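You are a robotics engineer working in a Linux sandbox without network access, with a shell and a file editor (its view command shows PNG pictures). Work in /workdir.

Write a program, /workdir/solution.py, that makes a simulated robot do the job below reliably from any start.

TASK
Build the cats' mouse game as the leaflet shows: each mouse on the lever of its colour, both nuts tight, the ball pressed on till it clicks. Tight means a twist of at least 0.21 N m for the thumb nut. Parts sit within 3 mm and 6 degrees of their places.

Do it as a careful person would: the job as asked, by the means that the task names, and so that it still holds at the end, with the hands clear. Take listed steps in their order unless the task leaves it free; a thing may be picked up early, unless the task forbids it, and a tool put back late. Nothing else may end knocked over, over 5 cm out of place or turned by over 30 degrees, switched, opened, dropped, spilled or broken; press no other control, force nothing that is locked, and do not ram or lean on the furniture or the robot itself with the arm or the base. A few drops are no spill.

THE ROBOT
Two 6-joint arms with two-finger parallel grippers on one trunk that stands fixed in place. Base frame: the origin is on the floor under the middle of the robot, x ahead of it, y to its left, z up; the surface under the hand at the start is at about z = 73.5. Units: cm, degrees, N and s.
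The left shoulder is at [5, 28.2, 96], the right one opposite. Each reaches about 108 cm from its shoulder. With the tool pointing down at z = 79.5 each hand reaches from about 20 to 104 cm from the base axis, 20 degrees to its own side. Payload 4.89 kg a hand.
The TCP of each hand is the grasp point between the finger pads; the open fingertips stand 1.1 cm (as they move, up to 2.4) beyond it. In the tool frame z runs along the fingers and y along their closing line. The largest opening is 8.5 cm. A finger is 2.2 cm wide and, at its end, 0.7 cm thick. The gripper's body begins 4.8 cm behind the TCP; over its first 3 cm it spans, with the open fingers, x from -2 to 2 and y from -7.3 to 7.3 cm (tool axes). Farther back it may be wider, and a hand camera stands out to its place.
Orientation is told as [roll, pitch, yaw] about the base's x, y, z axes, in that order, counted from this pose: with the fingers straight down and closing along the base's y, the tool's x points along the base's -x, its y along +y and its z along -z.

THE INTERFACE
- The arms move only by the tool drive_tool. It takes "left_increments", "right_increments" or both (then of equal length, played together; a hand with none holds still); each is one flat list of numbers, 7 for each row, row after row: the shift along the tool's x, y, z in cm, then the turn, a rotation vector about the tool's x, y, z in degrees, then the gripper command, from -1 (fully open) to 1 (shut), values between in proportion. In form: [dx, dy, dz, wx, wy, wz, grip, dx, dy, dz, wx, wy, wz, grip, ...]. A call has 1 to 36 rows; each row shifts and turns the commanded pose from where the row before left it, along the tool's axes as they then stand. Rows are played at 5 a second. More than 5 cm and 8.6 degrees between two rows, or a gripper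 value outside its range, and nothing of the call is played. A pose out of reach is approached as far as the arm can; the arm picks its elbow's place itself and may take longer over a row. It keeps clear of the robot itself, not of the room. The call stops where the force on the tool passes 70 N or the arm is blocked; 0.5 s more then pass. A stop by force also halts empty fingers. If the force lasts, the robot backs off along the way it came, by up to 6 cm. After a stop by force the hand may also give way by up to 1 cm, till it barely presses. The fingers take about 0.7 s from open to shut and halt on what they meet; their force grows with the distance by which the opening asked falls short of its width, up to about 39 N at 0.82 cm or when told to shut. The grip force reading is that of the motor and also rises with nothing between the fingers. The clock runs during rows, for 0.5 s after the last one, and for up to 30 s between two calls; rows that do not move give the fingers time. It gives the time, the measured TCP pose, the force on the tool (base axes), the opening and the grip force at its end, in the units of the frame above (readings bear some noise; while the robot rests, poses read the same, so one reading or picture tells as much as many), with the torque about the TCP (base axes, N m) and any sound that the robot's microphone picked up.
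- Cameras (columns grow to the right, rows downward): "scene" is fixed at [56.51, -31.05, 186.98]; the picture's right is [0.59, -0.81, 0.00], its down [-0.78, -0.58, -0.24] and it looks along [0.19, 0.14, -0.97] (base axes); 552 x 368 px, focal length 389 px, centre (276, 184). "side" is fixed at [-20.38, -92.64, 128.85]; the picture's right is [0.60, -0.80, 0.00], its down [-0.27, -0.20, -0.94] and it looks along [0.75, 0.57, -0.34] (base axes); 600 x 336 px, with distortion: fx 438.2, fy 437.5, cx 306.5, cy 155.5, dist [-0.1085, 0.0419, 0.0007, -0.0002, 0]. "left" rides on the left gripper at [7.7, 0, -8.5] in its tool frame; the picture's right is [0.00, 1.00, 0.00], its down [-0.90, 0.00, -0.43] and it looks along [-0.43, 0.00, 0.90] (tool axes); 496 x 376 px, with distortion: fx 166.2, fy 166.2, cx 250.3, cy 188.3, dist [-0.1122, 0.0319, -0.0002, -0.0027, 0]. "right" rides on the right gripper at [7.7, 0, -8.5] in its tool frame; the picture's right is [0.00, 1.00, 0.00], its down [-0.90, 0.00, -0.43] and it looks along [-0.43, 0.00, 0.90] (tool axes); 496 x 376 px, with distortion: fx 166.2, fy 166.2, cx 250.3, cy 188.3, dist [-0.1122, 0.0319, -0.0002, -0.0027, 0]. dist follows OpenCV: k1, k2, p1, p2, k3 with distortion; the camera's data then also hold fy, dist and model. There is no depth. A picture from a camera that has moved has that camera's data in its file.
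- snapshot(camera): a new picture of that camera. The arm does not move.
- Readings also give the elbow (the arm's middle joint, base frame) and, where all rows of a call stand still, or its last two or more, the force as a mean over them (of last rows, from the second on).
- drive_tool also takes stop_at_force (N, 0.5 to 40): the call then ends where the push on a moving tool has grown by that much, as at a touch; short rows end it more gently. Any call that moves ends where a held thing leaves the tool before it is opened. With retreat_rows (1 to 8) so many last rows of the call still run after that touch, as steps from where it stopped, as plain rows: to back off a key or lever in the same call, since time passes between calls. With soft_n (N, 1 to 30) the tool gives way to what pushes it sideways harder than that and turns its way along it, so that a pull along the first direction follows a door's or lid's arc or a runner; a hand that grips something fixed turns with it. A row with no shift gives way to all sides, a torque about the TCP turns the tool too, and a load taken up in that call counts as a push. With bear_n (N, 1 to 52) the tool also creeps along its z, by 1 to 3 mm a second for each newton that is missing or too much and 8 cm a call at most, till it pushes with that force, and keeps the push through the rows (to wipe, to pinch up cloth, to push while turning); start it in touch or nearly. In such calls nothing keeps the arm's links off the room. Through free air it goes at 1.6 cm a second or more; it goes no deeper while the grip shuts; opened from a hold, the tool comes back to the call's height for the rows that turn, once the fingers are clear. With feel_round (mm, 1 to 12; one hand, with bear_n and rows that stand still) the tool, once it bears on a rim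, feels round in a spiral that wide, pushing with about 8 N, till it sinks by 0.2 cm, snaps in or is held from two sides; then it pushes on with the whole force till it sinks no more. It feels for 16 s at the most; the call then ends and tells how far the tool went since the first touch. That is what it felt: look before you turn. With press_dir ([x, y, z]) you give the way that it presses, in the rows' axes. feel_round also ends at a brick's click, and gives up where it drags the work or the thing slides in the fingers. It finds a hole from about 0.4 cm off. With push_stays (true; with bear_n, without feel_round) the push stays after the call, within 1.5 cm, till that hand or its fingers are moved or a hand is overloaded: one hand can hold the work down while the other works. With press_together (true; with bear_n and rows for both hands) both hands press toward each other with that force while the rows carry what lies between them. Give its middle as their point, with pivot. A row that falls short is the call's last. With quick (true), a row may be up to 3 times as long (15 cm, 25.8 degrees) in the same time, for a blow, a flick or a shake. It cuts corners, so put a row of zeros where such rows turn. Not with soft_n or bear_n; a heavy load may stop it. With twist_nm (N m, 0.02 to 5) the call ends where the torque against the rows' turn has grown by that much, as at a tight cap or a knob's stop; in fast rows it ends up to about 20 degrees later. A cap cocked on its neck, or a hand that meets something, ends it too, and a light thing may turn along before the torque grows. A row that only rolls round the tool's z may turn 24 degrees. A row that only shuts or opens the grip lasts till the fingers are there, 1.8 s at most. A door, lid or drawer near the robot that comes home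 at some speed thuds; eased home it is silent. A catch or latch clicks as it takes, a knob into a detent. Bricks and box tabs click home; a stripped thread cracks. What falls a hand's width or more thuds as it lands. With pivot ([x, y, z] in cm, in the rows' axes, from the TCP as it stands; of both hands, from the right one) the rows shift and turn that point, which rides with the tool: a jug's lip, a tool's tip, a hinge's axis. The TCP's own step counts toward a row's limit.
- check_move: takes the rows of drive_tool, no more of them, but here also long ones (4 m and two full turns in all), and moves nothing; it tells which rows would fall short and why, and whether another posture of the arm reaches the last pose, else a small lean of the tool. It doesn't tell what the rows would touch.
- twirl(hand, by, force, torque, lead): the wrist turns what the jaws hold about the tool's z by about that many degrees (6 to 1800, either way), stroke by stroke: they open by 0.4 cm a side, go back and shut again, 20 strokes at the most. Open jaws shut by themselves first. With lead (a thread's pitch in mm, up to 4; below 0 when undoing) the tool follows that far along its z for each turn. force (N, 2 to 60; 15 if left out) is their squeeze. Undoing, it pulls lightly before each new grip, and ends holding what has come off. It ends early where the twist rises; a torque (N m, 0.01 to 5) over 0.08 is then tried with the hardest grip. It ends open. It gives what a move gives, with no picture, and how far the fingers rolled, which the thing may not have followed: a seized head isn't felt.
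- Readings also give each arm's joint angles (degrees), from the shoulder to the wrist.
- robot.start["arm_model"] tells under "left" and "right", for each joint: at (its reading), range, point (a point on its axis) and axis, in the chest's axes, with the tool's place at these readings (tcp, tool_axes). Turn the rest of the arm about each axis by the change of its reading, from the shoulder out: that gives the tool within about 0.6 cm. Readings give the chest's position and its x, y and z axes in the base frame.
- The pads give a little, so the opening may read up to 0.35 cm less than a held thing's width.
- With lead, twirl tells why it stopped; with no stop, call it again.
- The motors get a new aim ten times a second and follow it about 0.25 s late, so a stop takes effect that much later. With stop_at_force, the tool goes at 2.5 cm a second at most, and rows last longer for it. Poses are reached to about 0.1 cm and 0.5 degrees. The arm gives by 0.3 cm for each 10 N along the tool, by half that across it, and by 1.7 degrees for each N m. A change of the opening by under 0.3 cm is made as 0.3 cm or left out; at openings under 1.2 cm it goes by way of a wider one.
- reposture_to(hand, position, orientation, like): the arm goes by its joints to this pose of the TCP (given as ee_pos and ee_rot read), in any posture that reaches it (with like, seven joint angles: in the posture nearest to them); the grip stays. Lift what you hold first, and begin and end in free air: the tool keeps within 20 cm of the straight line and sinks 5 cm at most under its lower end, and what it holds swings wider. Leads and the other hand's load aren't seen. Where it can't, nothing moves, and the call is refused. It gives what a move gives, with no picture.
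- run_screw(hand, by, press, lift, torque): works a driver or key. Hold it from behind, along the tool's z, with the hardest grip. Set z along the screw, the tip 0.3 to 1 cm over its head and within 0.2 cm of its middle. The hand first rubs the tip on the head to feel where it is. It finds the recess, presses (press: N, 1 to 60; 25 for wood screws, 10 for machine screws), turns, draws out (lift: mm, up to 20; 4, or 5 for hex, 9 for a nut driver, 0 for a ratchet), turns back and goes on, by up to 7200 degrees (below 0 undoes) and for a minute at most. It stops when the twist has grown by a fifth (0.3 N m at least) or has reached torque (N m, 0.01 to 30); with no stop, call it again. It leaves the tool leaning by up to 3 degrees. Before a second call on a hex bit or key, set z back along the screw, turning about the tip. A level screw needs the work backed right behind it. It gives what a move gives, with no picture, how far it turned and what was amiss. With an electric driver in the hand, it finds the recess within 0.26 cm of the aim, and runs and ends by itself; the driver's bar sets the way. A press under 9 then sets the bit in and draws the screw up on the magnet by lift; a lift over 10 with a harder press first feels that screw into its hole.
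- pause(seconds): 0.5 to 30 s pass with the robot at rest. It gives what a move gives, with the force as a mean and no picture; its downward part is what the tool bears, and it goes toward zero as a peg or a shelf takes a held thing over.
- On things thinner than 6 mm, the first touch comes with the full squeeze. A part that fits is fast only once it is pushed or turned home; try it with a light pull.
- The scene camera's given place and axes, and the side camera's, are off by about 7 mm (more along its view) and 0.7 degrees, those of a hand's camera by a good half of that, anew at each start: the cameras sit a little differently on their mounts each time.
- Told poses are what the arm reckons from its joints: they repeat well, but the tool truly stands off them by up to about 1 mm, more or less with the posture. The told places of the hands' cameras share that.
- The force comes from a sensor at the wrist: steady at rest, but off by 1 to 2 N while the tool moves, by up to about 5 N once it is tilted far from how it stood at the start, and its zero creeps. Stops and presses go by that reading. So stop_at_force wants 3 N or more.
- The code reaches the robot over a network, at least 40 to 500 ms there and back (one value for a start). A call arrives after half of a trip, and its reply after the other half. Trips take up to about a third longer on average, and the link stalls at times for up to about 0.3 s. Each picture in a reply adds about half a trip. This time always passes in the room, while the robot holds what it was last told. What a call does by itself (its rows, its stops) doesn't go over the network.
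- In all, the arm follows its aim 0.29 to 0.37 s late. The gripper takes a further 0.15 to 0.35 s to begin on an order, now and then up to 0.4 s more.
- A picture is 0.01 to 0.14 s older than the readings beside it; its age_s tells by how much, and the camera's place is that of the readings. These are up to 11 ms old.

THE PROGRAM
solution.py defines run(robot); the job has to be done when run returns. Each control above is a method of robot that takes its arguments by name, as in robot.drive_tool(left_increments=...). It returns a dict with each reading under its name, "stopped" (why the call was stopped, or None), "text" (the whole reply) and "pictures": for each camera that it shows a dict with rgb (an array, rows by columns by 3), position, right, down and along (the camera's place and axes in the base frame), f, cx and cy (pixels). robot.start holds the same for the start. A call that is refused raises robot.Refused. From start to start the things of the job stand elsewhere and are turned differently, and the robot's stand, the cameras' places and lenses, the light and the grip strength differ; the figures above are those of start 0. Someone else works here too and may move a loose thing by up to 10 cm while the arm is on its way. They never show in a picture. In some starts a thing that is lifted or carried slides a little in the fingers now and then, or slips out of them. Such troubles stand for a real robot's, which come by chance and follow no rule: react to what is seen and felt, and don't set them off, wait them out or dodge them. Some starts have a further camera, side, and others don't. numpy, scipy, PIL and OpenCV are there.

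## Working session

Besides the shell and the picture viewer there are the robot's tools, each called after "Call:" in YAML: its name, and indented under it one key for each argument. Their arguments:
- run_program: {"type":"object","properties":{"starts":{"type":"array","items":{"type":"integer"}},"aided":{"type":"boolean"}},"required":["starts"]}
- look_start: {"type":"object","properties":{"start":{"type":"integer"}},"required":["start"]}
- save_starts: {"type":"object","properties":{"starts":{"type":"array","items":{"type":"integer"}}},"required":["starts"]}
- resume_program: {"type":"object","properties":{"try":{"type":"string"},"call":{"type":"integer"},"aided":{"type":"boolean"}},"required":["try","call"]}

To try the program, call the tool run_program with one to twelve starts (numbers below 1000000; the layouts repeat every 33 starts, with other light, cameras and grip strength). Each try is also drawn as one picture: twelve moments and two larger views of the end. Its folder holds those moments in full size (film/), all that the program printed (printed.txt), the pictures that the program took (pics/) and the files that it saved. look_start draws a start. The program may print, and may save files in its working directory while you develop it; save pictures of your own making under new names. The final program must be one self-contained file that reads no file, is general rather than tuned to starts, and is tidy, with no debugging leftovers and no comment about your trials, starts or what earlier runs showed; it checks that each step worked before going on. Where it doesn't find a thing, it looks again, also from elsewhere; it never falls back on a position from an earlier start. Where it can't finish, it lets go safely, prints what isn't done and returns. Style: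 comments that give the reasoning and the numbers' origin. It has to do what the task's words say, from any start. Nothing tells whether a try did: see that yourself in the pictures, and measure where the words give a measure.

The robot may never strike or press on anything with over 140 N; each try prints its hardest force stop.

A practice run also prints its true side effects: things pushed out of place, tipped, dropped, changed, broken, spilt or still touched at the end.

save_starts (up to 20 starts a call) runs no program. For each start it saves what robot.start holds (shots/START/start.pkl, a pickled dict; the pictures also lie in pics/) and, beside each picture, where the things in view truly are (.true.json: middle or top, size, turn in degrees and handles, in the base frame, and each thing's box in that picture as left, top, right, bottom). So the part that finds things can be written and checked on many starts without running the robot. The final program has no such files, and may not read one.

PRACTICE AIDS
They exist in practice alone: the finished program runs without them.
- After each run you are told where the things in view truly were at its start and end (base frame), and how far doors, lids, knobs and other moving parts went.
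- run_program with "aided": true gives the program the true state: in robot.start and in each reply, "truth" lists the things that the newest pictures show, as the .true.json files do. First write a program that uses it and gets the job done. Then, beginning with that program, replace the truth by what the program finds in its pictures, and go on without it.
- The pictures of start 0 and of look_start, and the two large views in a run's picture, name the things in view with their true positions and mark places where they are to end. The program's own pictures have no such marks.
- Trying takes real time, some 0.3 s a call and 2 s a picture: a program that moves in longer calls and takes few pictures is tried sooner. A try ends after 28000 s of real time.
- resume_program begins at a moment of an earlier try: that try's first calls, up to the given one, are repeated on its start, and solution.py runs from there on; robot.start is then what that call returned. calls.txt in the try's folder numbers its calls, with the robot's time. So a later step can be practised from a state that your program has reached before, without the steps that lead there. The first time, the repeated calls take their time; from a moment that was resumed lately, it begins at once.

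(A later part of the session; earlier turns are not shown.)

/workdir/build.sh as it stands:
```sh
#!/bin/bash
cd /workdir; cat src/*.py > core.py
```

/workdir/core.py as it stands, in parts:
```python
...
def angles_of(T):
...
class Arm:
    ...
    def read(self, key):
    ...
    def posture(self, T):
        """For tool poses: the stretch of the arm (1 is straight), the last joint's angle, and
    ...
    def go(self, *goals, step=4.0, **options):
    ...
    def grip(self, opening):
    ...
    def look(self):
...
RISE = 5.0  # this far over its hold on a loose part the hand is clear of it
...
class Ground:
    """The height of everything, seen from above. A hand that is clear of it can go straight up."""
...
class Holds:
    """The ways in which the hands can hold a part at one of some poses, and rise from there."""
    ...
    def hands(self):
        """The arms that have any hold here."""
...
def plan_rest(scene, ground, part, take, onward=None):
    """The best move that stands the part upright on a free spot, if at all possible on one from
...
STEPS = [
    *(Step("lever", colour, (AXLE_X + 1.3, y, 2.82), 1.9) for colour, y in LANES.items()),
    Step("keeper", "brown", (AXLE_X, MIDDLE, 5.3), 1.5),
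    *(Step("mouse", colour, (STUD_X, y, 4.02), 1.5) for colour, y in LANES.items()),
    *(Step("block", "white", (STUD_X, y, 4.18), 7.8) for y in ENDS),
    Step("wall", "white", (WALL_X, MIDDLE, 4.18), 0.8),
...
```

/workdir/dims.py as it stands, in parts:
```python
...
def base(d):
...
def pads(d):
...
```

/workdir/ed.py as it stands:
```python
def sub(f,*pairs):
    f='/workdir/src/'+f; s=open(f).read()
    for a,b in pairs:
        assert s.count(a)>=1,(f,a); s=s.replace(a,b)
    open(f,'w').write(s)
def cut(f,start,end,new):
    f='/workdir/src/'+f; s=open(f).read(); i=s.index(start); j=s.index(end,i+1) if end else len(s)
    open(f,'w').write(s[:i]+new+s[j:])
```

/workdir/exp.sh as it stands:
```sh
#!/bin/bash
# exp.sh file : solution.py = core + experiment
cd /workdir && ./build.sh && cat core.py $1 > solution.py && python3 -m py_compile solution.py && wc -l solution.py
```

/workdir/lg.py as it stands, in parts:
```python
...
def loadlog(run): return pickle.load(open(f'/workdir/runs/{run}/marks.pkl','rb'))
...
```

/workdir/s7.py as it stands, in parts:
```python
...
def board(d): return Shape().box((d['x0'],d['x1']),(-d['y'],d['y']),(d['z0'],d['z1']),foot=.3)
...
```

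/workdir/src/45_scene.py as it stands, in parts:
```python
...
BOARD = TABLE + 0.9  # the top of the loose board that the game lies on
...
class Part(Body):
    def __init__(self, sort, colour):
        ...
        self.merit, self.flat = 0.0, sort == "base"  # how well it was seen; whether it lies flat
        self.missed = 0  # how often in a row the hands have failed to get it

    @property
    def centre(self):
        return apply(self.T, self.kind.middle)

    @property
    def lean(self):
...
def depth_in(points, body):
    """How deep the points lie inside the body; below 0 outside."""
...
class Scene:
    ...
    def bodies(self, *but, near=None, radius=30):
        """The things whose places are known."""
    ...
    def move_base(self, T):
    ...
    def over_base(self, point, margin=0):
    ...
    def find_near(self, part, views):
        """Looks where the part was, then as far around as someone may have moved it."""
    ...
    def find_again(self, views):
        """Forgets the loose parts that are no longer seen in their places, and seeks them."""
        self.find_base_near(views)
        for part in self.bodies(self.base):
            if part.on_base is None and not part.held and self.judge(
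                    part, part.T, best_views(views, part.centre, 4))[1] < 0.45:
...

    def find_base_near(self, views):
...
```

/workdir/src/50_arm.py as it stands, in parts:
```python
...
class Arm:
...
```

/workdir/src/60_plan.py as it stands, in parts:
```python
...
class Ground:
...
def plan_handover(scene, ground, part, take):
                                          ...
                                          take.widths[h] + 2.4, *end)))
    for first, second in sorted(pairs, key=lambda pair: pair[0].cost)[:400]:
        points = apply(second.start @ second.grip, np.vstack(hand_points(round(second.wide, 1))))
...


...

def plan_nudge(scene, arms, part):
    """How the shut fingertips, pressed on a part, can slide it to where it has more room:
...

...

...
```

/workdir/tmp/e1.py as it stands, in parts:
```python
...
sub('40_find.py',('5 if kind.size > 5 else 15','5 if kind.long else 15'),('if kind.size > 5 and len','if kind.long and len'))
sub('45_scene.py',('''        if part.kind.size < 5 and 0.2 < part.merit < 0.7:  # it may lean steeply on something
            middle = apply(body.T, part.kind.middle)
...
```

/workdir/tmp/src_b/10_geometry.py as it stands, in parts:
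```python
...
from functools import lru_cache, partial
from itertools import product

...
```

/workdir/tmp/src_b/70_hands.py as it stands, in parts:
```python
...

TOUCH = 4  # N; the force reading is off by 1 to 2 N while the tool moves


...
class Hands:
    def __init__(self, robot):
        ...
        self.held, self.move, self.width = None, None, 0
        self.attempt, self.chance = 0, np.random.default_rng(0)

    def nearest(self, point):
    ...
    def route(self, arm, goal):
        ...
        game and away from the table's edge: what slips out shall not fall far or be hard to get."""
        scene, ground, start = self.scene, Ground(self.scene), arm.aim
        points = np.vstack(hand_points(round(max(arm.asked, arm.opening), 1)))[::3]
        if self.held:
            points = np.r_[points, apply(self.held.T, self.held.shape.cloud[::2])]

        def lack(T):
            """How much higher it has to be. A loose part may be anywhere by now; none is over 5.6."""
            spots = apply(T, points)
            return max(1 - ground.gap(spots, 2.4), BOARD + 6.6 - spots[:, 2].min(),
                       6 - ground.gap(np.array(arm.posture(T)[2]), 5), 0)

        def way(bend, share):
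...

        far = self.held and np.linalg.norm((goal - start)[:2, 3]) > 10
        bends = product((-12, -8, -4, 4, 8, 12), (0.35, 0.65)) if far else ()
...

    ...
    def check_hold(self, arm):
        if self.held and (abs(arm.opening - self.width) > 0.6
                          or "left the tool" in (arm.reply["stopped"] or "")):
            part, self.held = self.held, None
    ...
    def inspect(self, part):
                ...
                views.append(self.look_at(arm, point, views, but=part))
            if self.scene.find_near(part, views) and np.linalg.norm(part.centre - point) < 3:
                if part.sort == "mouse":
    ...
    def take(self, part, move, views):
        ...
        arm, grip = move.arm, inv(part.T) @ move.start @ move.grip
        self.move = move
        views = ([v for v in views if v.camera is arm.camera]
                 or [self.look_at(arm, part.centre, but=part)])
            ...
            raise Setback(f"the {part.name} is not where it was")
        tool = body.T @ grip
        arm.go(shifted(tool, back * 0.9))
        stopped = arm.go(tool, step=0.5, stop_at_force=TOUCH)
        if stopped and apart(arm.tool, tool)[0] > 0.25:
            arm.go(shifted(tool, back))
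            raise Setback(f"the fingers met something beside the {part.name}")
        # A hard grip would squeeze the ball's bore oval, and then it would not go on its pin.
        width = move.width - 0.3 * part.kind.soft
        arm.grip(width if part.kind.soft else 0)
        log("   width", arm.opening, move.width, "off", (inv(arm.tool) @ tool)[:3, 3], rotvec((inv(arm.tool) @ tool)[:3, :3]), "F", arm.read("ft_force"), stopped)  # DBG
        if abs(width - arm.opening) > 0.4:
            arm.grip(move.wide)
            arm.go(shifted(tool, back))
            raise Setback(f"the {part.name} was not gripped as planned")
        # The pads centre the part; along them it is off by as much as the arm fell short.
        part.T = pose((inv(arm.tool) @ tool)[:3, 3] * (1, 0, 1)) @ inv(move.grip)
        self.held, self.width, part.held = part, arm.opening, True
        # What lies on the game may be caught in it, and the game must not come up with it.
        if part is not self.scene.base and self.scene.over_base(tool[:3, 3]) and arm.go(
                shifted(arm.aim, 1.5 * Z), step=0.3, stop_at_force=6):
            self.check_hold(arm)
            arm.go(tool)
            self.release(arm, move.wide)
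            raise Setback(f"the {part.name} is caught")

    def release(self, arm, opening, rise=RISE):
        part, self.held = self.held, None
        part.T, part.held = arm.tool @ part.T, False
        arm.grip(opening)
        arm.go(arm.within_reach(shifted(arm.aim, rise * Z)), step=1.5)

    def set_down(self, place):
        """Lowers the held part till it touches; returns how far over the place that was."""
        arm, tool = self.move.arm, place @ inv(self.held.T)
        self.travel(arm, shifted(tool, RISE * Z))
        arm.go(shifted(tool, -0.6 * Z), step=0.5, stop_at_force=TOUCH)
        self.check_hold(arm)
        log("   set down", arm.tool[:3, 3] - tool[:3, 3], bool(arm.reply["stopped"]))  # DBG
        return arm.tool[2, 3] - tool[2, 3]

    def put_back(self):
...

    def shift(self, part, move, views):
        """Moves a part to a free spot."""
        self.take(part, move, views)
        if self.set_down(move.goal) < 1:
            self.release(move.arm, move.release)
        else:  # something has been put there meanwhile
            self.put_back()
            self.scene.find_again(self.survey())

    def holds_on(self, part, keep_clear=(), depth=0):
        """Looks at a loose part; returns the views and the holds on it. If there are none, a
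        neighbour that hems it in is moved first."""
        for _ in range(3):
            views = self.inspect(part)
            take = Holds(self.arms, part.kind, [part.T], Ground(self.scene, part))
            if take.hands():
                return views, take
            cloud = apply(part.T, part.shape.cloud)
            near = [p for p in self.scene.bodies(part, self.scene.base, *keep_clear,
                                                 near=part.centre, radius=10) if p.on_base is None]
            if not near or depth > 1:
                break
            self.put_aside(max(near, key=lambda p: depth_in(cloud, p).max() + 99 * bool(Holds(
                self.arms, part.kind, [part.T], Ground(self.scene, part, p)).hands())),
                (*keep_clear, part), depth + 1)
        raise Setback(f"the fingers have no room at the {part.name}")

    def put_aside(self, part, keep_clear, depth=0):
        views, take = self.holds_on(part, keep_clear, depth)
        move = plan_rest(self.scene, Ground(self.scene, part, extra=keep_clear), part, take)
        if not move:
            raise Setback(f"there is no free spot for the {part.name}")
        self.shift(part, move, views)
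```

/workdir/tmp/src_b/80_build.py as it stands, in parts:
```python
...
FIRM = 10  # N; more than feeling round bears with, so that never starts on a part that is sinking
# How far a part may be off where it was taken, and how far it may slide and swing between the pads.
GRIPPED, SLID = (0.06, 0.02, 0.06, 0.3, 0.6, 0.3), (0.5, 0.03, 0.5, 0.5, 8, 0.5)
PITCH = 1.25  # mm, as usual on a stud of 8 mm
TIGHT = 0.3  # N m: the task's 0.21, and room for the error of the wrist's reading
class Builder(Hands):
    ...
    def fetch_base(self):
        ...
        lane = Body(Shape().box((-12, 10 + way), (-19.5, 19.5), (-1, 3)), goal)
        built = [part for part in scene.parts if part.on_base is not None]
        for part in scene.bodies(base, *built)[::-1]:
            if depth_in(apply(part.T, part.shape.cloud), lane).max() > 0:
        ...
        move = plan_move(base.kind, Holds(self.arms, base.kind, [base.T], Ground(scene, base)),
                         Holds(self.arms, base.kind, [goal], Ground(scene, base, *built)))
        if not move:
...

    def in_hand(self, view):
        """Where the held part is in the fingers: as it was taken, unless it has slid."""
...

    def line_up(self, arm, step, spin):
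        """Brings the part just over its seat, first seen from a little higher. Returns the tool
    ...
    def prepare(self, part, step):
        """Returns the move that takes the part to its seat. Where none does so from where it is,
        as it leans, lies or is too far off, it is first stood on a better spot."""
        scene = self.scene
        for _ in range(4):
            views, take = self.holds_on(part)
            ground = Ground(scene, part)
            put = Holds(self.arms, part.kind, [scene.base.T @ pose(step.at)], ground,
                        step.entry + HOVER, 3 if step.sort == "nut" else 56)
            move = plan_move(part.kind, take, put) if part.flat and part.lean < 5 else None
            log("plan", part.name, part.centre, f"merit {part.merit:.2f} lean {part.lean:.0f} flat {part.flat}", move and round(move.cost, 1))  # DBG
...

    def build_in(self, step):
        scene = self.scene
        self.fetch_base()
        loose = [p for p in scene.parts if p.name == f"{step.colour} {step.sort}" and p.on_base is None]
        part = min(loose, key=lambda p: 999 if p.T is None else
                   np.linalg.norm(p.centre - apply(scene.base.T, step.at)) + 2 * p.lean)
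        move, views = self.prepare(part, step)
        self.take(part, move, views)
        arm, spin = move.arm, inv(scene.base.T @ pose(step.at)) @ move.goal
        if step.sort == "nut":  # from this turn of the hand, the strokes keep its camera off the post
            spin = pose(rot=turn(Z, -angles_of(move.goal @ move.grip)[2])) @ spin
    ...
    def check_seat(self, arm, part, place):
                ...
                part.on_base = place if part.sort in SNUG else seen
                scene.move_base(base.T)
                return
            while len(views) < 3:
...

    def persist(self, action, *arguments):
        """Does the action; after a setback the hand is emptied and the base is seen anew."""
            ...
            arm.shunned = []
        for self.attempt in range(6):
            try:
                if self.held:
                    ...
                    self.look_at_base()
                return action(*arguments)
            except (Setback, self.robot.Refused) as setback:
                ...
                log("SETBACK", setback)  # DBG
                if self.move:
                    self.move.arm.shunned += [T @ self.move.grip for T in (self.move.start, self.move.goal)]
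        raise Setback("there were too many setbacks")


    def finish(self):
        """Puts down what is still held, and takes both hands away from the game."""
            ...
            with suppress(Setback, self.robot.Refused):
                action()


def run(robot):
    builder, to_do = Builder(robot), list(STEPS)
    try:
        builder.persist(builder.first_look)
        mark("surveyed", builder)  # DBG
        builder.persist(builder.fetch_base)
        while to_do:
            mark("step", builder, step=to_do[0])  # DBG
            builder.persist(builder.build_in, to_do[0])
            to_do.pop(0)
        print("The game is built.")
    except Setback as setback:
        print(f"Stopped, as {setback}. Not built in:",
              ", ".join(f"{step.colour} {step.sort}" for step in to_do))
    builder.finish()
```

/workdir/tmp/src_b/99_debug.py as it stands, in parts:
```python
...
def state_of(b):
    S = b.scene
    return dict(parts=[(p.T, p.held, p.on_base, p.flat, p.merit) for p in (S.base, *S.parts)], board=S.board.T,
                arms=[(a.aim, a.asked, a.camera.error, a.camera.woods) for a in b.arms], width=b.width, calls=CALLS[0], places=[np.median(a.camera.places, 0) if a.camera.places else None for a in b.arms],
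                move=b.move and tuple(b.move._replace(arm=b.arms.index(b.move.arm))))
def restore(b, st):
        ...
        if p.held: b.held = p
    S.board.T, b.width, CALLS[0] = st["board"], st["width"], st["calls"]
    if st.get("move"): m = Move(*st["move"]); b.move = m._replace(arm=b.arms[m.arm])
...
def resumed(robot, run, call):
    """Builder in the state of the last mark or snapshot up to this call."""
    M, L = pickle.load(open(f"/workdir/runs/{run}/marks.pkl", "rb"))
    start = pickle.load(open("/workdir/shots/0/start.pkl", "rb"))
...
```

```bash
cd /workdir && cat > tmp/e2.py <<'EOF'
import sys; sys.path.insert(0,'/workdir')
from ed import *
sub('70_hands.py',
('''        self.attempt, self.chance = 0, np.random.default_rng(0)
''','''        self.last, self.attempt, self.undone = None, 0, 0  # the part lifted last, and two counts
        self.chance = np.random.default_rng(0)

    def load(self, arm):
        return self.held if self.held and arm is self.move.arm else None
'''),
('''        scene, ground, start = self.scene, Ground(self.scene), arm.aim
''','''        scene, ground, start, load = self.scene, Ground(self.scene), arm.aim, self.load(arm)
'''),
('''        if self.held:
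            points = np.r_[points, apply(self.held.T, self.held.shape.cloud[::2])]
''','''        if load:
            points = np.r_[points, apply(load.T, load.shape.cloud[::2])]
'''),
('''            """How much higher it has to be. A loose part may be anywhere by now; none is over 5.6."""
            spots = apply(T, points)
            return max(1 - ground.gap(spots, 2.4), BOARD + 6.6 - spots[:, 2].min(),
                       6 - ground.gap(np.array(arm.posture(T)[2]), 5), 0)
''','''            links = np.array(arm.posture(T)[2])
            return max(ground.lack(apply(T, points)), 6 - ground.gap(links, 5), 0)
'''),
('far = self.held and','far = load and'),
('''        if self.held and (abs(arm.opening - self.width) > 0.6
                          or''','''        if self.load(arm) and (abs(arm.opening - self.width) > 0.6
                               or'''),
('''            if self.scene.find_near(part, views) and''','''            if self.scene.over_base(point):
                self.scene.find_base_near(views)
            if self.scene.find_near(part, views) and'''),
('''        self.move = move
        views = (''','''        self.move, part.missed = move, part.missed + 1
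        views = ('''))
cut('70_hands.py','        tool = body.T @ grip\n','    def release','''        tool = body.T @ grip
        self.close_on(part, move, tool, back)
        # What lies on the game may be caught in it, and the game must not come up with it.
        if part is not self.scene.base and self.scene.over_base(tool[:3, 3]):
            gap = Ground(self.scene).gap(apply(body.T, part.shape.cloud), 0.2)
            if arm.go(shifted(arm.aim, (1.5 - min(gap, 0)) * Z), step=0.3, stop_at_force=6):
                self.check_hold(arm)
                arm.go(tool)
                self.release(arm, move.wide)
                raise Setback(f"the {part.name} is caught")
        self.last, part.missed = part, 0

    def close_on(self, part, move, tool, back):
        """Brings the open hand to the tool pose, against the direction `back`, and grips."""
        arm = move.arm
        arm.go(shifted(tool, back * 0.9))
        stopped = arm.go(tool, step=0.5, stop_at_force=TOUCH)
        if stopped and apart(arm.tool, tool)[0] > 0.25:
            arm.go(shifted(tool, back))
            raise Setback(f"the fingers met something beside the {part.name}")
        # A hard grip would squeeze the ball's bore oval, and then it would not go on its pin.
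        width = move.width - 0.3 * part.kind.soft
        arm.grip(width if part.kind.soft else 0)
        log("   width", arm.opening, move.width, "off", (inv(arm.tool) @ tool)[:3, 3], rotvec((inv(arm.tool) @ tool)[:3, :3]), "F", arm.read("ft_force"), stopped)  # DBG
        if abs(width - arm.opening) > 0.4:
            arm.grip(move.wide)
            arm.go(shifted(tool, back))
            raise Setback(f"the {part.name} was not gripped as planned")
        # The pads centre the part; along them it is off by as much as the arm fell short.
        part.T = pose((inv(arm.tool) @ tool)[:3, 3] * (1, 0, 1)) @ inv(move.grip)
        self.held, self.move, self.width, part.held = part, move, arm.opening, True

IN_HAND
    def hand_over(self):
        """The other hand takes the held part over in the air."""
        part, first, second = self.held, self.move, self.move.then
        giver, taker = first.arm, second.arm
        self.travel(giver, first.goal @ first.grip)
        self.in_hand(giver.look())
        tool = giver.tool @ part.T @ inv(first.goal) @ second.start @ second.grip
        back, taker.asked = -RISE * tool[:3, 2], second.wide
        log("   hand over", giver.name, giver.tool[:3, 3], angles_of(giver.tool), tool[:3, 3], angles_of(tool))  # DBG
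        self.fly(taker, shifted(tool, 2 * back))
        taker.grip(second.wide)
        self.close_on(part, second._replace(start=second.goal), tool, back)
        self.move = self.move._replace(wide=second.release)
        giver.grip(first.release)
        giver.go(shifted(giver.aim, -2 * RISE * giver.aim[:3, 2]), step=1.5)

''')
cut('70_hands.py','    def shift(self',None,'''    def shift(self, part, move, views):
        """Moves a part to a free spot."""
        self.take(part, move, views)
        if move.then:
            self.hand_over()
        if self.set_down(self.move.goal) < 1:
            self.release(self.move.arm, self.move.release)
        else:  # something has been put there meanwhile
            self.put_back()
            self.scene.find_again(self.survey())

    def nudge(self, part):
        """Slides a part that cannot be gripped a little way, with the shut fingertips on its top."""
        plan = plan_nudge(self.scene, self.arms, part)
        log("nudge", part.name, plan and (plan[0].name, plan[1][:3, 3], angles_of(plan[1]), plan[2]))  # DBG
        if plan:
            arm, tool, shift = plan
            arm.asked = 0
            self.travel(arm, shifted(tool, RISE * Z))
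            arm.grip(0)
            arm.go(shifted(tool, -0.5 * Z), step=0.3, stop_at_force=TOUCH)
            log("   touch", arm.tool[:3, 3] - tool[:3, 3], arm.read("ft_force"))  # DBG
            arm.go(shifted(arm.tool, -0.15 * Z))  # the arm gives 0.3 for 10 N: this adds 5 N
            log("   press", arm.tool[:3, 3] - tool[:3, 3], arm.read("ft_force"))  # DBG
            arm.go(shifted(arm.aim, shift), step=0.3, stop_at_force=12)
            log("   slid", arm.tool[:3, 3] - tool[:3, 3], arm.read("ft_force"), arm.reply["stopped"])  # DBG
            arm.go(shifted(arm.aim, RISE * Z), step=1.5)
            part.T, part.missed = shifted(part.T, shift / 2), 0
            part.rests = part.kind.rests + part.kind.falls
        return bool(plan)

    def holds_on(self, part, keep_clear=()):
        """Looks at a loose part; returns the views and the holds on it. If there are none, room is
        made: a loose neighbour is moved, or the part is nudged, or the last step is taken back."""
        scene, nudges = self.scene, 0

        def holds(*without, daring=False):
            return Holds(self.arms, part.kind, [part.T], Ground(scene, part, *without), daring=daring)

        for _ in range(12):
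            views = self.inspect(part)
            log("holds", part.name, part.centre, apply(inv(scene.base.T), part.centre), f"merit {part.merit:.2f} lean {part.lean:.0f} flat {part.flat}")  # DBG
            if part.missed > 2 and self.nudge(part):  # it may lie otherwise than it seems to
                continue
            take = holds()
            if take.hands():
                return views, take
            near = scene.bodies(part, scene.base, *scene.built, *keep_clear, near=part.centre,
                                radius=10) if len(keep_clear) < 3 else []
            in_way = [other for other in near if holds(other).hands()]
            take = holds(daring=True)
            if take.hands() and not in_way:
                return views, take
            undoable = list(takewhile(lambda other: other.sort != "nut", scene.built[::-1]))
            if in_way or holds(*near, daring=True).hands():
                cloud = apply(part.T, part.shape.cloud)
                self.put_aside(max(in_way or near, key=lambda other: depth_in(cloud, other).max()),
                               (*keep_clear, part))
            elif nudges < 4 and self.nudge(part):
                nudges += 1
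            elif self.undone < len(STEPS) and holds(*near, *undoable, daring=True).hands():
                self.undone, other = self.undone + 1, scene.built.pop()
                self.put_aside(other, (*keep_clear, part))
            else:
                break
        raise Setback(f"the fingers have no room at the {part.name}")

    def put_aside(self, part, keep_clear=()):
        views, take = self.holds_on(part, keep_clear)
        move = plan_rest(self.scene, Ground(self.scene, part, extra=keep_clear), part, take)
        if not move:
            raise Setback(f"there is no free spot for the {part.name}")
        self.shift(part, move, views)
''')
s=open('/workdir/src/80_build.py').read()
i=s.index('    def in_hand'); j=s.index('    def line_up')
ih=s[i:j]; s=s[:i]+s[j:]
g='''# How far a part may be off where it was taken, and how far it may slide and swing between the pads.
GRIPPED, SLID = (0.06, 0.02, 0.06, 0.3, 0.6, 0.3), (0.5, 0.03, 0.5, 0.5, 8, 0.5)
'''
assert g in s; s=s.replace(g,''); open('/workdir/src/80_build.py','w').write(s)
sub('70_hands.py',('IN_HAND\n',ih),('''while the tool moves
''','''while the tool moves
'''+g))
sub('10_geometry.py',('import product','import product, takewhile'))
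sub('45_scene.py',('''        for part in self.bodies(self.base):
            if part.on_base is None and not part.held and''','''        for part in self.bodies(self.base, *self.built):
            if not part.held and'''))
sub('80_build.py',
('''        built = [part for part in scene.parts if part.on_base is not None]
''',''),('scene.bodies(base, *built)','scene.bodies(base, *scene.built)'),('Ground(scene, base, *built)','Ground(scene, base, *scene.built)'),
('''        as it leans, lies or is too far off, it is first stood on a better spot."""
        scene = self.scene
        for _ in range(4):
            views, take = self.holds_on(part)
''','''        as it leans, lies or is too far off, it is first stood on a better spot."""
        scene = self.scene
        for _ in range(5):
            views, take = self.holds_on(part)
            if step is not STEPS[len(scene.built)]:  # earlier steps were taken back to get at it
                self.put_aside(part)
                return None, views
'''),
('''    def build_in(self, step):
        scene = self.scene
''','''    def build_next(self):
        scene, step = self.scene, STEPS[len(self.scene.built)]
        mark("step", self, step=step)  # DBG
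'''),
('''and p.on_base is None]''','''and p not in scene.built]'''),
('''        move, views = self.prepare(part, step)
''','''        move, views = self.prepare(part, step)
        if not move:
            return
'''),
('''                scene.move_base(base.T)
                return''','''                scene.built.append(part)
                scene.move_base(base.T)
                return'''),
('''    def persist(self, action, *arguments):''','''    def persist(self, action):'''),
('action(*arguments)','action()'),('in range(6):\n            try','in range(8):\n            try'),
('''                if self.move:
                    self.move.arm.shunned''','''                if self.last:  # it may have fallen
                    self.last.rests = self.last.kind.rests + self.last.kind.falls
                if self.move:
                    self.move.arm.shunned'''),
('''setbacks")


    def finish''','''setbacks")

    def finish'''))
cut('80_build.py','def run(robot)',None,'''def run(robot):
    builder = Builder(robot)
    built = builder.scene.built
    try:
        builder.persist(builder.first_look)
        mark("surveyed", builder)  # DBG
        builder.persist(builder.fetch_base)
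        while len(built) < len(STEPS):
            builder.persist(builder.build_next)
        print("The game is built.")
    except Setback as setback:
        print(f"Stopped, as {setback}. Not built in:",
              ", ".join(f"{step.colour} {step.sort}" for step in STEPS[len(built):]))
    builder.finish()
''')
sub('99_debug.py',('''board=S.board.T,''','''board=S.board.T, built=[S.parts.index(p) for p in S.built],'''),
('''    S.board.T, b.width, CALLS[0] =''','''    S.built[:] = [S.parts[k] for k in st["built"]] if "built" in st else sorted((p for p in S.parts if p.on_base is not None), key=lambda p: np.argmin([np.linalg.norm(p.on_base[:3, 3] - s.at) for s in STEPS]))
    S.board.T, b.width, CALLS[0] ='''),
('''b.move and tuple(b.move._replace(arm=b.arms.index(b.move.arm)))''','''b.move and tuple(b.move._replace(arm=b.arms.index(b.move.arm), then=None))'''))
EOF
python3 tmp/e2.py && ./build.sh && python3 -m pyflakes core.py 2>/dev/null | head; python3 -c "import core" && grep -n "on_base\|\.rests" src/*.py | cut -c1-150
```

```text
src/20_parts.py:135:        self.rests, self.falls = ([(pose((0, 0, -(shape.cloud @ R[2]).min()), R), level)
src/40_find.py:81:    for rest, level in part.rests:
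src/40_find.py:151:    for R in (LEVEL, *(S @ KINDS["ball"].rests[1][0][:3, :3] for S in SPINS)):
src/45_scene.py:23:        self.rests = self.kind.rests  # the ways in which it may lie
src/45_scene.py:24:        self.on_base = None  # its pose on the base, once it is built in
src/45_scene.py:76:            part.T = T @ part.on_base
src/45_scene.py:84:            shape.join(part.shape, part.on_base)
src/45_scene.py:172:        for rest, _ in part.rests:
src/60_plan.py:216:    upright, *others = (rest for rest, _ in part.rests)
src/60_plan.py:256:    spots = free_spots(scene, ground, part, kind.rests[0][0])
src/70_hands.py:301:            part.rests = part.kind.rests + part.kind.falls
src/80_build.py:261:                part.on_base = place if part.sort in SNUG else seen
src/80_build.py:285:                    self.last.rests = self.last.kind.rests + self.last.kind.falls
src/99_debug.py:11:    return dict(parts=[(p.T, p.held, p.on_base, p.flat, p.merit) for p in (S.base, *S.parts)], board=S.board.T, built=[S.parts.inde
src/99_debug.py:17:        p.T, p.held, p.on_base, p.flat, p.merit = v
src/99_debug.py:19:    S.built[:] = [S.parts[k] for k in st["built"]] if "built" in st else sorted((p for p in S.parts if p.on_base is not None), key=
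```

```bash
cd /workdir && cat > tmp/e3.py <<'EOF'
import sys; sys.path.insert(0,'/workdir')
from ed import *
sub('45_scene.py',('''        self.missed = 0  # how often in a row the hands have failed to get it
''','''        self.missed = 0  # how often in a row the hands have failed to get it
        self.astray = False

    def upset(self):
        """After a fall it may lie anywhere near, also on the game, and in any way."""
        self.astray, self.rests = True, self.kind.rests + self.kind.falls
'''))
sub('70_hands.py',('''            part.rests = part.kind.rests + part.kind.falls
''',''),
('''            elif self.undone < len(STEPS) and holds(*near, *undoable, daring=True).hands():
''','''            elif (part.astray and self.undone < len(STEPS)
                  and holds(*near, *undoable, daring=True).hands()):
'''))
sub('80_build.py',('''            if step is not STEPS[len(scene.built)]:  # earlier steps were taken back to get at it
                self.put_aside(part)
                return None, views
''',''),('''        if not move:
            return
''',''),
('''        scene, step = self.scene, STEPS[len(self.scene.built)]
        mark("step", self, step=step)  # DBG
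        self.fetch_base()
''','''        scene = self.scene
        mark("step", self, step=STEPS[len(scene.built)])  # DBG
        for part in scene.parts:
            if part.astray:
                self.inspect(part)
                if scene.over_base(part.centre, 1):
                    self.put_aside(part)
                part.astray = False
        self.fetch_base()
        step = STEPS[len(scene.built)]
'''),
('''                if self.last:  # it may have fallen
                    self.last.rests = self.last.kind.rests + self.last.kind.falls
''','''                if self.last and self.last not in (self.scene.base, *self.scene.built):
                    self.last.upset()
                self.last = None
'''),
('''        builder.persist(builder.fetch_base)
''',''))
EOF
python3 tmp/e3.py && ./build.sh && cat > tmp/t7.py <<'EOF'
# offline: handover plans, nudge plan
import sys; sys.path.insert(0,'/workdir')
from rt import *
M,L=loadlog('028_start0')
st=[s for c,s in sorted(M.items()) if s['name']=='step'][0]
b=builder(st); S=b.scene
for name,rest in (('red lever',lambda k:k.falls[0][0]),('white wall',lambda k:k.rests[1][0]),('brown keeper',lambda k:k.falls[0][0])):
    part=[p for p in S.parts if p.name==name][0]; part.upset()
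    step=[s for s in STEPS if f'{s.colour} {s.sort}'==name][0]
    T0=part.T
    g=Ground(S,part)
    spots=free_spots(S,g,part,rest(part.kind))
    rng=np.random.default_rng(0)
    for k in range(5):
        poses,_=spots[rng.integers(len(spots))]
        part.T=poses[rng.integers(len(poses))]; part.flat=True
        t=time.time()
        take=Holds(b.arms,part.kind,[part.T],g)
        put=Holds(b.arms,part.kind,[S.base.T@pose(step.at)],g,step.entry+HOVER)
        m=plan_rest(S,g,part,take,put)
        print(name,part.centre.round(),round(heading(part.T@pose(rot=turn(Z,90)))),'%.1fs'%(time.time()-t),[a.name for a in take.hands()],m and (m.arm.name,round(m.cost,1),angles_of(m.start@m.grip).round(),'meet',(m.goal@m.grip)[:3,3].round(),angles_of(m.goal@m.grip).round(), m.then and ((m.then.start@m.then.grip)[:3,3].round(),angles_of(m.then.start@m.then.grip).round(),'put',m.then.goal[:3,3].round(),angles_of(m.then.goal@m.then.grip).round())))
    part.T=T0
EOF
python3 tmp/t7.py
```

```text
red lever [ 98. -24.  75.] 180 3.1s [] None
red lever [ 90. -78.  74.] -75 2.3s ['right'] ('right', np.float64(6.5), array([ -0., -49.,  15.]), 'meet', array([73.,  7., 84.]), array([ -0.,  57., -90.]), (array([73.,  9., 88.]), array([ 0., 57., 90.]), 'put', array([76.,  8., 74.]), array([  0., -20.,  30.])))
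red lever [80. 44. 74.] -90 2.1s ['left'] ('left', np.float64(7.3), array([ -0., -34.,   0.]), 'meet', array([73., 10., 88.]), array([ 0., 65., 90.]), (array([73.,  6., 94.]), array([ -0., -65.,  90.]), 'put', array([ 72., -78.,  74.]), array([  0.,  20., -15.])))
red lever [74. 40. 74.] 45 2.2s ['left'] ('left', np.float64(6.8), array([  0., -41., -45.]), 'meet', array([73.,  9., 92.]), array([ 0., 57., 90.]), (array([73.,  7., 97.]), array([ -0.,  57., -90.]), 'put', array([ 72., -78.,  74.]), array([ -0., -20.,  -0.])))
red lever [ 72. -78.  74.] -75 2.1s ['right'] ('right', np.float64(6.6), array([ -0., -49.,  15.]), 'meet', array([73.,  7., 84.]), array([ -0.,  57., -90.]), (array([73.,  9., 88.]), array([ 0., 57., 90.]), 'put', array([76.,  8., 74.]), array([  0., -20.,  30.])))
white wall [ 98. -76.  74.] -165 5.5s ['right'] ('right', np.float64(4.9), array([  0., -15.,  15.]), 'meet', array([70.,  6., 86.]), array([ 45., -21.,  -5.]), (array([76., 10., 88.]), array([ 48., -10., 164.]), 'put', array([76., 46., 76.]), array([  0., -30.,  -0.])))
white wall [ 94. -78.  74.] 180 2.7s ['right'] ('right', np.float64(3.9), array([ 0., -5., -0.]), 'meet', array([70.,  7., 86.]), array([ 42., -21.,  -3.]), (array([76.,  9., 89.]), array([ 46.,  -3., 158.]), 'put', array([76., 46., 76.]), array([  0., -30.,  -0.])))
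white wall [ 90. -78.  74.] 180 2.9s ['right'] ('right', np.float64(3.7), array([ 0.,  0., -0.]), 'meet', array([75.,  6., 85.]), array([-50.,   3., 159.]), (array([71., 10., 86.]), array([-45., -25.,  -0.]), 'put', array([76., 46., 76.]), array([  0., -30.,  -0.])))
white wall [ 84. -78.  74.] 180 3.1s ['right'] ('right', np.float64(3.7), array([ 0.,  0., -0.]), 'meet', array([75.,  6., 85.]), array([-50.,   3., 159.]), (array([71., 10., 86.]), array([-45., -25.,  -0.]), 'put', array([76., 46., 76.]), array([  0., -30.,  -0.])))
white wall [ 84. -78.  74.] 180 3.0s ['right'] ('right', np.float64(3.7), array([ 0.,  0., -0.]), 'meet', array([75.,  6., 85.]), array([-50.,   3., 159.]), (array([71., 10., 86.]), array([-45., -25.,  -0.]), 'put', array([76., 46., 76.]), array([  0., -30.,  -0.])))
brown keeper [ 98. -26.  76.] 90 3.0s [] None
brown keeper [ 94. -74.  75.] -150 4.7s ['right'] ('right', np.float64(2.6), array([  0., -15.,  30.]), 'meet', array([71., 22., 86.]), array([45.,  0.,  0.]), (array([75., 26., 85.]), array([-44.,  11.,  11.]), 'put', array([80., 22., 75.]), array([ 0.,  0., -0.])))
brown keeper [ 88. -76.  75.] 180 3.0s ['right'] ('right', np.float64(2.0), array([ 0.,  0., -0.]), 'meet', array([75., 22., 85.]), array([ 45.,  -0., -25.]), (array([71., 26., 85.]), array([ 45.,  -0., 155.]), 'put', array([80., 22., 75.]), array([ 0.,  0., -0.])))
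brown keeper [82. 22. 76.] 165 5.2s ['left', 'right'] ('left', np.float64(3.1), array([  0.,   0., -15.]), 'meet', array([75., 25., 85.]), array([-45.,   0.,   0.]), (array([70., 23., 85.]), array([45.,  0.,  0.]), 'put', array([ 78., -76.,  74.]), array([ 0.,  0., -0.])))
brown keeper [70. -2. 76.] 90 6.3s ['left', 'right'] ('left', np.float64(3.3), array([  0.,   0., -90.]), 'meet', array([70., 25., 86.]), array([-45.,   0.,   0.]), (array([75., 23., 86.]), array([45.,  0.,  0.]), 'put', array([ 78., -76.,  74.]), array([ 0.,  0., -0.])))
```

```bash
cd /workdir && cat > tmp/e4.py <<'EOF'
import sys; sys.path.insert(0,'/workdir')
from ed import *
cut('60_plan.py','    for first, second in sorted(pairs','def plan_nudge','''    moves = []
    for first, second in sorted(pairs, key=lambda pair: pair[0].cost)[:400]:
        points = apply(second.start @ second.grip, np.vstack(hand_points(round(second.wide, 1))))
        if len(moves) < 400 and depth_in_hand(points, first.grip, first.release) < -1:
            moves += meetings(scene, ground, kind, first, second)
    return min(moves, key=lambda move: move.cost, default=None)


def meetings(scene, ground, kind, first, second):
    """The two moves joined, at each pose in the air where the hands can meet in a V."""
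    A, B = first.grip, second.start @ second.grip
    up, left = -unit(A[:3, 2] + B[:3, 2]), first.arm.side * unit(B[:3, 2] - A[:3, 2])
    for y, pitch, yaw in product(range(-24, 25, 8), (0, -25), (0, -25, 25)):
        R = turn(Z, yaw) @ turn(Y, pitch) @ np.array([np.cross(left, up), left, up])
        T = pose((scene.board.T[0, 3] - 11, y, 0) - R @ (A + B)[:3, 3] / 2, R)
        hands = (first.arm, T @ A, first.release), (second.arm, T @ B, second.wide)
        lift = max(ground.lack(apply(T, kind.shape.cloud)),
                   *(4 - ground.room(*hand, wary=1.6) for hand in hands))
        tools = [(arm, shifted(tool, lift * Z - back * tool[:3, 2]))
                 for arm, tool, _ in hands for back in (0, 2 * RISE)]
        if all(arm.reaches(tool) and abs(angles_of(tool)[1]) < 70 for arm, tool in tools):
            cost = ((lift - BOARD) / 10 + scene.over_base(T[:3, 3], 2) + (abs(yaw) - pitch) / 200
                    + sum((arm.posture(tool)[1] / 200) ** 2 for arm, tool in tools))
            T = shifted(T, lift * Z)
            yield first._replace(cost=first.cost + cost, goal=T,
                                 then=second._replace(start=T @ second.start))


''')
EOF
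python3 tmp/e4.py && ./build.sh && python3 tmp/t7.py | cut -c1-330 | sed 's/array//g; s/np.float64//g' && python3 - <<'EOF'
import pickle
M,L=pickle.load(open('/workdir/runs/028_start0/marks.pkl','rb'))
print([(c,s['name'],s.get('step',('',''))[0]) for c,s in sorted(M.items()) if s['name']!='hover'])
print(L[60][3].keys()); 
t=[l for l in L if l[1]=='snapshot'][30][3]['truth']; print(t[:2])
EOF
```

```text
red lever [ 98. -24.  75.] 180 3.2s [] None
red lever [ 90. -78.  74.] -75 3.1s ['right'] ('right', (8.4), ([ -0., -49.,  15.]), 'meet', ([74.,  6., 90.]), ([  0.,  62., -65.]), (([72., 10., 86.]), ([ -0., -62., -65.]), 'put', ([76.,  8., 74.]), ([ 0., 10., 30.])))
red lever [80. 44. 74.] -90 3.1s ['left'] ('left', (8.8), ([ -0., -34.,   0.]), 'meet', ([74., 10., 88.]), ([-0., 60., 65.]), (([72.,  6., 84.]), ([  0., -60.,  65.]), 'put', ([ 72., -78.,  74.]), ([ 0., 30., -0.])))
red lever [74. 40. 74.] 45 3.1s ['left'] ('left', (8.7), ([  0.,  49., -45.]), 'meet', ([72., 18., 89.]), ([ -0., -62., -65.]), (([74., 14., 84.]), ([  0.,  62., -65.]), 'put', ([ 72., -78.,  74.]), ([  0., -10., -15.])))
red lever [ 72. -78.  74.] -75 3.1s ['right'] ('right', (8.3), ([-0., 46., 15.]), 'meet', ([73., 16., 86.]), ([  0., -65.,  65.]), (([73., 16., 91.]), ([-0., 65., 65.]), 'put', ([76.,  8., 74.]), ([ 0.,  0., 30.])))
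white wall [ 98. -76.  74.] -165 7.0s ['right'] ('right', (6.5), ([ 0., -5., 15.]), 'meet', ([69.,  6., 85.]), ([49., -3.,  4.]), (([77., 10., 86.]), ([-45., -22.,  28.]), 'put', ([76., 46., 76.]), ([  0., -30.,  -0.])))
white wall [ 94. -78.  74.] 180 4.3s ['right'] ('right', (5.9), ([ 0., -5., -0.]), 'meet', ([74., 21., 87.]), ([-42., -21., 133.]), (([72., 27., 89.]), ([-46.,  -3., -28.]), 'put', ([76., 46., 76.]), ([  0., -30.,  -0.])))
white wall [ 90. -78.  74.] 180 4.4s ['right'] ('right', (5.7), ([ 0.,  0., -0.]), 'meet', ([74., 21., 87.]), ([-41., -21., 133.]), (([72., 27., 89.]), ([-45.,   0., -25.]), 'put', ([76., 46., 76.]), ([  0., -30.,  -0.])))
white wall [ 84. -78.  74.] 180 4.7s ['right'] ('right', (5.7), ([ 0.,  0., -0.]), 'meet', ([74., 21., 87.]), ([-41., -21., 133.]), (([72., 27., 89.]), ([-45.,   0., -25.]), 'put', ([76., 46., 76.]), ([  0., -30.,  -0.])))
white wall [ 84. -78.  74.] 180 4.8s ['right'] ('right', (5.7), ([ 0.,  0., -0.]), 'meet', ([74., 21., 87.]), ([-41., -21., 133.]), (([72., 27., 89.]), ([-45.,   0., -25.]), 'put', ([76., 46., 76.]), ([  0., -30.,  -0.])))
brown keeper [ 98. -26.  76.] 90 3.2s [] None
brown keeper [ 94. -74.  75.] -150 6.1s ['right'] ('right', (3.7), ([  0., -15.,  30.]), 'meet', ([71., 22., 86.]), ([45.,  0.,  0.]), (([75., 26., 85.]), ([-44.,  11.,  11.]), 'put', ([80., 22., 75.]), ([ 0.,  0., -0.])))
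brown keeper [ 88. -76.  75.] 180 4.4s ['right'] ('right', (3.2), ([ 0.,  0., -0.]), 'meet', ([70., 23., 85.]), ([45.,  0.,  0.]), (([75., 25., 85.]), ([-45.,  -0.,  -0.]), 'put', ([80., 22., 75.]), ([ 0.,  0., -0.])))
brown keeper [82. 22. 76.] 165 6.7s ['left', 'right'] ('left', (4.2), ([  0.,   0., -15.]), 'meet', ([75.,  9., 85.]), ([-45.,  -0.,  -0.]), (([70.,  7., 85.]), ([45.,  0.,  0.]), 'put', ([ 78., -76.,  74.]), ([ 0.,  0., -0.])))
brown keeper [70. -2. 76.] 90 8.1s ['left', 'right'] ('left', (4.5), ([  0.,   0., -90.]), 'meet', ([70., 17., 86.]), ([-45.,   0.,   0.]), (([75., 15., 86.]), ([45.,  0.,  0.]), 'put', ([ 78., -76.,  74.]), ([ 0.,  0., -0.])))
[(43, 'surveyed', ''), (93, 'step', 'lever'), (113, 'step', 'lever'), (132, 'step', 'lever'), (152, 'step', 'lever'), (171, 'step', 'keeper'), (191, 'step', 'mouse'), (226, 'step', 'mouse'), (283, 'step', 'mouse'), (302, 'step', 'mouse'), (339, 'step', 'block'), (360, 'step', 'block'), (400, 'step', 'wall'), (423, 'step', 'lid'), (442, 'step', 'nut'), (477, 'step', 'nut'), (530, 'step', 'drum'), (572, 'step', 'drum'), (593, 'step', 'drum'), (616, 'step', 'drum'), (639, 'step', 'ball')]
dict_keys(['stopped', 'time', 'left_ee_pos', 'left_ee_rot', 'left_ft_force', 'left_moment', 'left_width', 'left_gripper_force', 'left_joint angles', 'left_elbow', 'right_ee_pos', 'right_ee_rot', 'right_ft_force', 'right_moment', 'right_width', 'right_gripper_force', 'right_joint angles', 'right_elbow', "left joints allow a turn about the tool's z of", 'chest position', 'chest axes'])
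[{'name': 'beech base', 'centre': [82.2, -18.1, 83.8], 'size': [36.0, 20.0, 18.8], 'yaw': -90.0, 'tilt': 0, 'foot_top_z': [74.4, 93.2]}, {'name': 'red lever', 'centre': [91.0, 13.8, 75.7], 'size': [4.2, 16.6, 2.7], 'yaw': -90.0, 'tilt': 0, 'foot_top_z': [74.4, 77.1]}]
```

```bash
cd /workdir && cat > exp/hand1.py <<'EOF'
def truth_of(name):
    for l in LOG[::-1]:
        for t in l[3].get("truth") or []:
            if t["name"].split()[-1] in name and t["name"].split()[0] in name: return t
@guarded
def run(robot):
    b, st = resumed(robot, '028_start0', 93)
    S = b.scene
    for name in ('red lever', 'white wall', 'brown keeper', 'brass nut'):
      try:
        part = min([p for p in S.parts if p.name == name], key=lambda p: p.lean)
        step = [s for s in STEPS if f'{s.colour} {s.sort}' == name][0]
        mark("step", b, step=step)
        k = part.kind; keep = k.rests
        part.upset()
        if k.long:
            views, take = b.holds_on(part)
            k.rests = [part.rests[1]]
            move = plan_handover(S, Ground(S, part), part, take)
            k.rests = keep
            print(name, bool(move))
            b.shift(part, move, views)
        else:
            for rest, _ in part.rests[1:]:
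                views, take = b.holds_on(part)
                b.shift(part, plan_spot(S, Ground(S, part), part, rest, take, None), views)
        mark("step", b, step=step)
        b.prepare(part, step)
        print(name, part.centre, part.lean, part.flat)
      except Setback as s:
        print(name, s); log("SETBACK", s)
        if b.held: b.put_back()
EOF
./exp.sh exp/hand1.py
```

```text
2296 solution.py
```

Call:
resume_program:
  try: "028_start0"
  call: 93
  aided: true

```text
start 0: the program ran to its end; ended at 391 s after 58 calls; force stops 0; side effects: none; picture: runs/030_start0/film.png
truly, at the start (base frame, cm): beech base middle [88.7, -18.0, 83.8], turned -90.0 degrees; red lever middle [91.0, 13.8, 75.7], turned -90.0 degrees; red mouse middle [62.5, -34.4, 74.8], turned -85.0 degrees; yellow lever middle [91.0, 6.3, 75.7], turned -90.0 degrees; yellow mouse middle [79.3, 16.4, 76.6], turned 163.0 degrees; green lever middle [91.0, -42.3, 75.7], turned -90.0 degrees; green mouse middle [64.3, -48.7, 75.7], turned 166.0 degrees; blue lever middle [92.0, -50.1, 75.7], turned 102.0 degrees; blue mouse middle [79.6, 30.4, 75.7], turned -68.0 degrees; keeper bar middle [88.0, 21.5, 75.0], turned 0.0 degrees; back wall middle [88.0, -57.5, 77.1], turned 0.0 degrees; side block middle [63.5, 12.3, 76.7], turned 120.0 degrees; side block middle [74.4, -0.2, 77.1], turned 0.0 degrees; cheese lid middle [72.1, -18.6, 75.0], turned -90.0 degrees; beige sisal drum middle [72.0, 15.8, 76.4], turned -180.0 degrees; teal sisal drum middle [63.2, -55.9, 75.5], turned 96.0 degrees
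truly, at the end (base frame, cm): beech base middle [82.2, -18.1, 83.8], turned -90.0 degrees; red lever middle [76.1, 7.8, 75.7], turned -60.0 degrees; red mouse middle [62.5, -34.4, 74.8], turned -85.0 degrees; yellow lever middle [91.0, 6.3, 75.7], turned -90.0 degrees; yellow mouse middle [79.3, 16.4, 76.6], turned 163.0 degrees; green lever middle [91.0, -42.3, 75.7], turned -90.0 degrees; green mouse middle [64.3, -48.7, 75.7], turned 166.0 degrees; blue lever middle [92.0, -50.1, 75.7], turned 102.0 degrees; blue mouse middle [79.6, 30.4, 75.7], turned -68.0 degrees; keeper bar middle [88.0, 21.5, 75.0], turned 0.0 degrees; back wall middle [88.0, -57.5, 77.1], turned 0.0 degrees; side block middle [63.5, 12.3, 76.7], turned 120.0 degrees; side block middle [90.0, 37.8, 76.2], turned 60.0 degrees; cheese lid middle [78.0, -70.2, 74.1], turned -180.0 degrees; beige sisal drum middle [72.0, 15.8, 76.4], turned -180.0 degrees; teal sisal drum middle [63.2, -55.9, 75.5], turned 96.0 degrees
red lever True
red lever [76.08  7.71 75.75] 0.029487604460336676 True
white wall False
Traceback (most recent call last):
  File "solution.py", line 2239, in run
    try: f(robot)
         ~^^^^^^^
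  File "solution.py", line 2286, in run
    b.shift(part, move, views)
    ~~~~~~~^^^^^^^^^^^^^^^^^^^
  File "solution.py", line 1794, in shift
    self.take(part, move, views)
    ~~~~~~~~~^^^^^^^^^^^^^^^^^^^
  File "solution.py", line 1690, in take
    arm, grip = move.arm, inv(part.T) @ move.start @ move.grip
                ^^^^^^^^
AttributeError: 'NoneType' object has no attribute 'arm'
```

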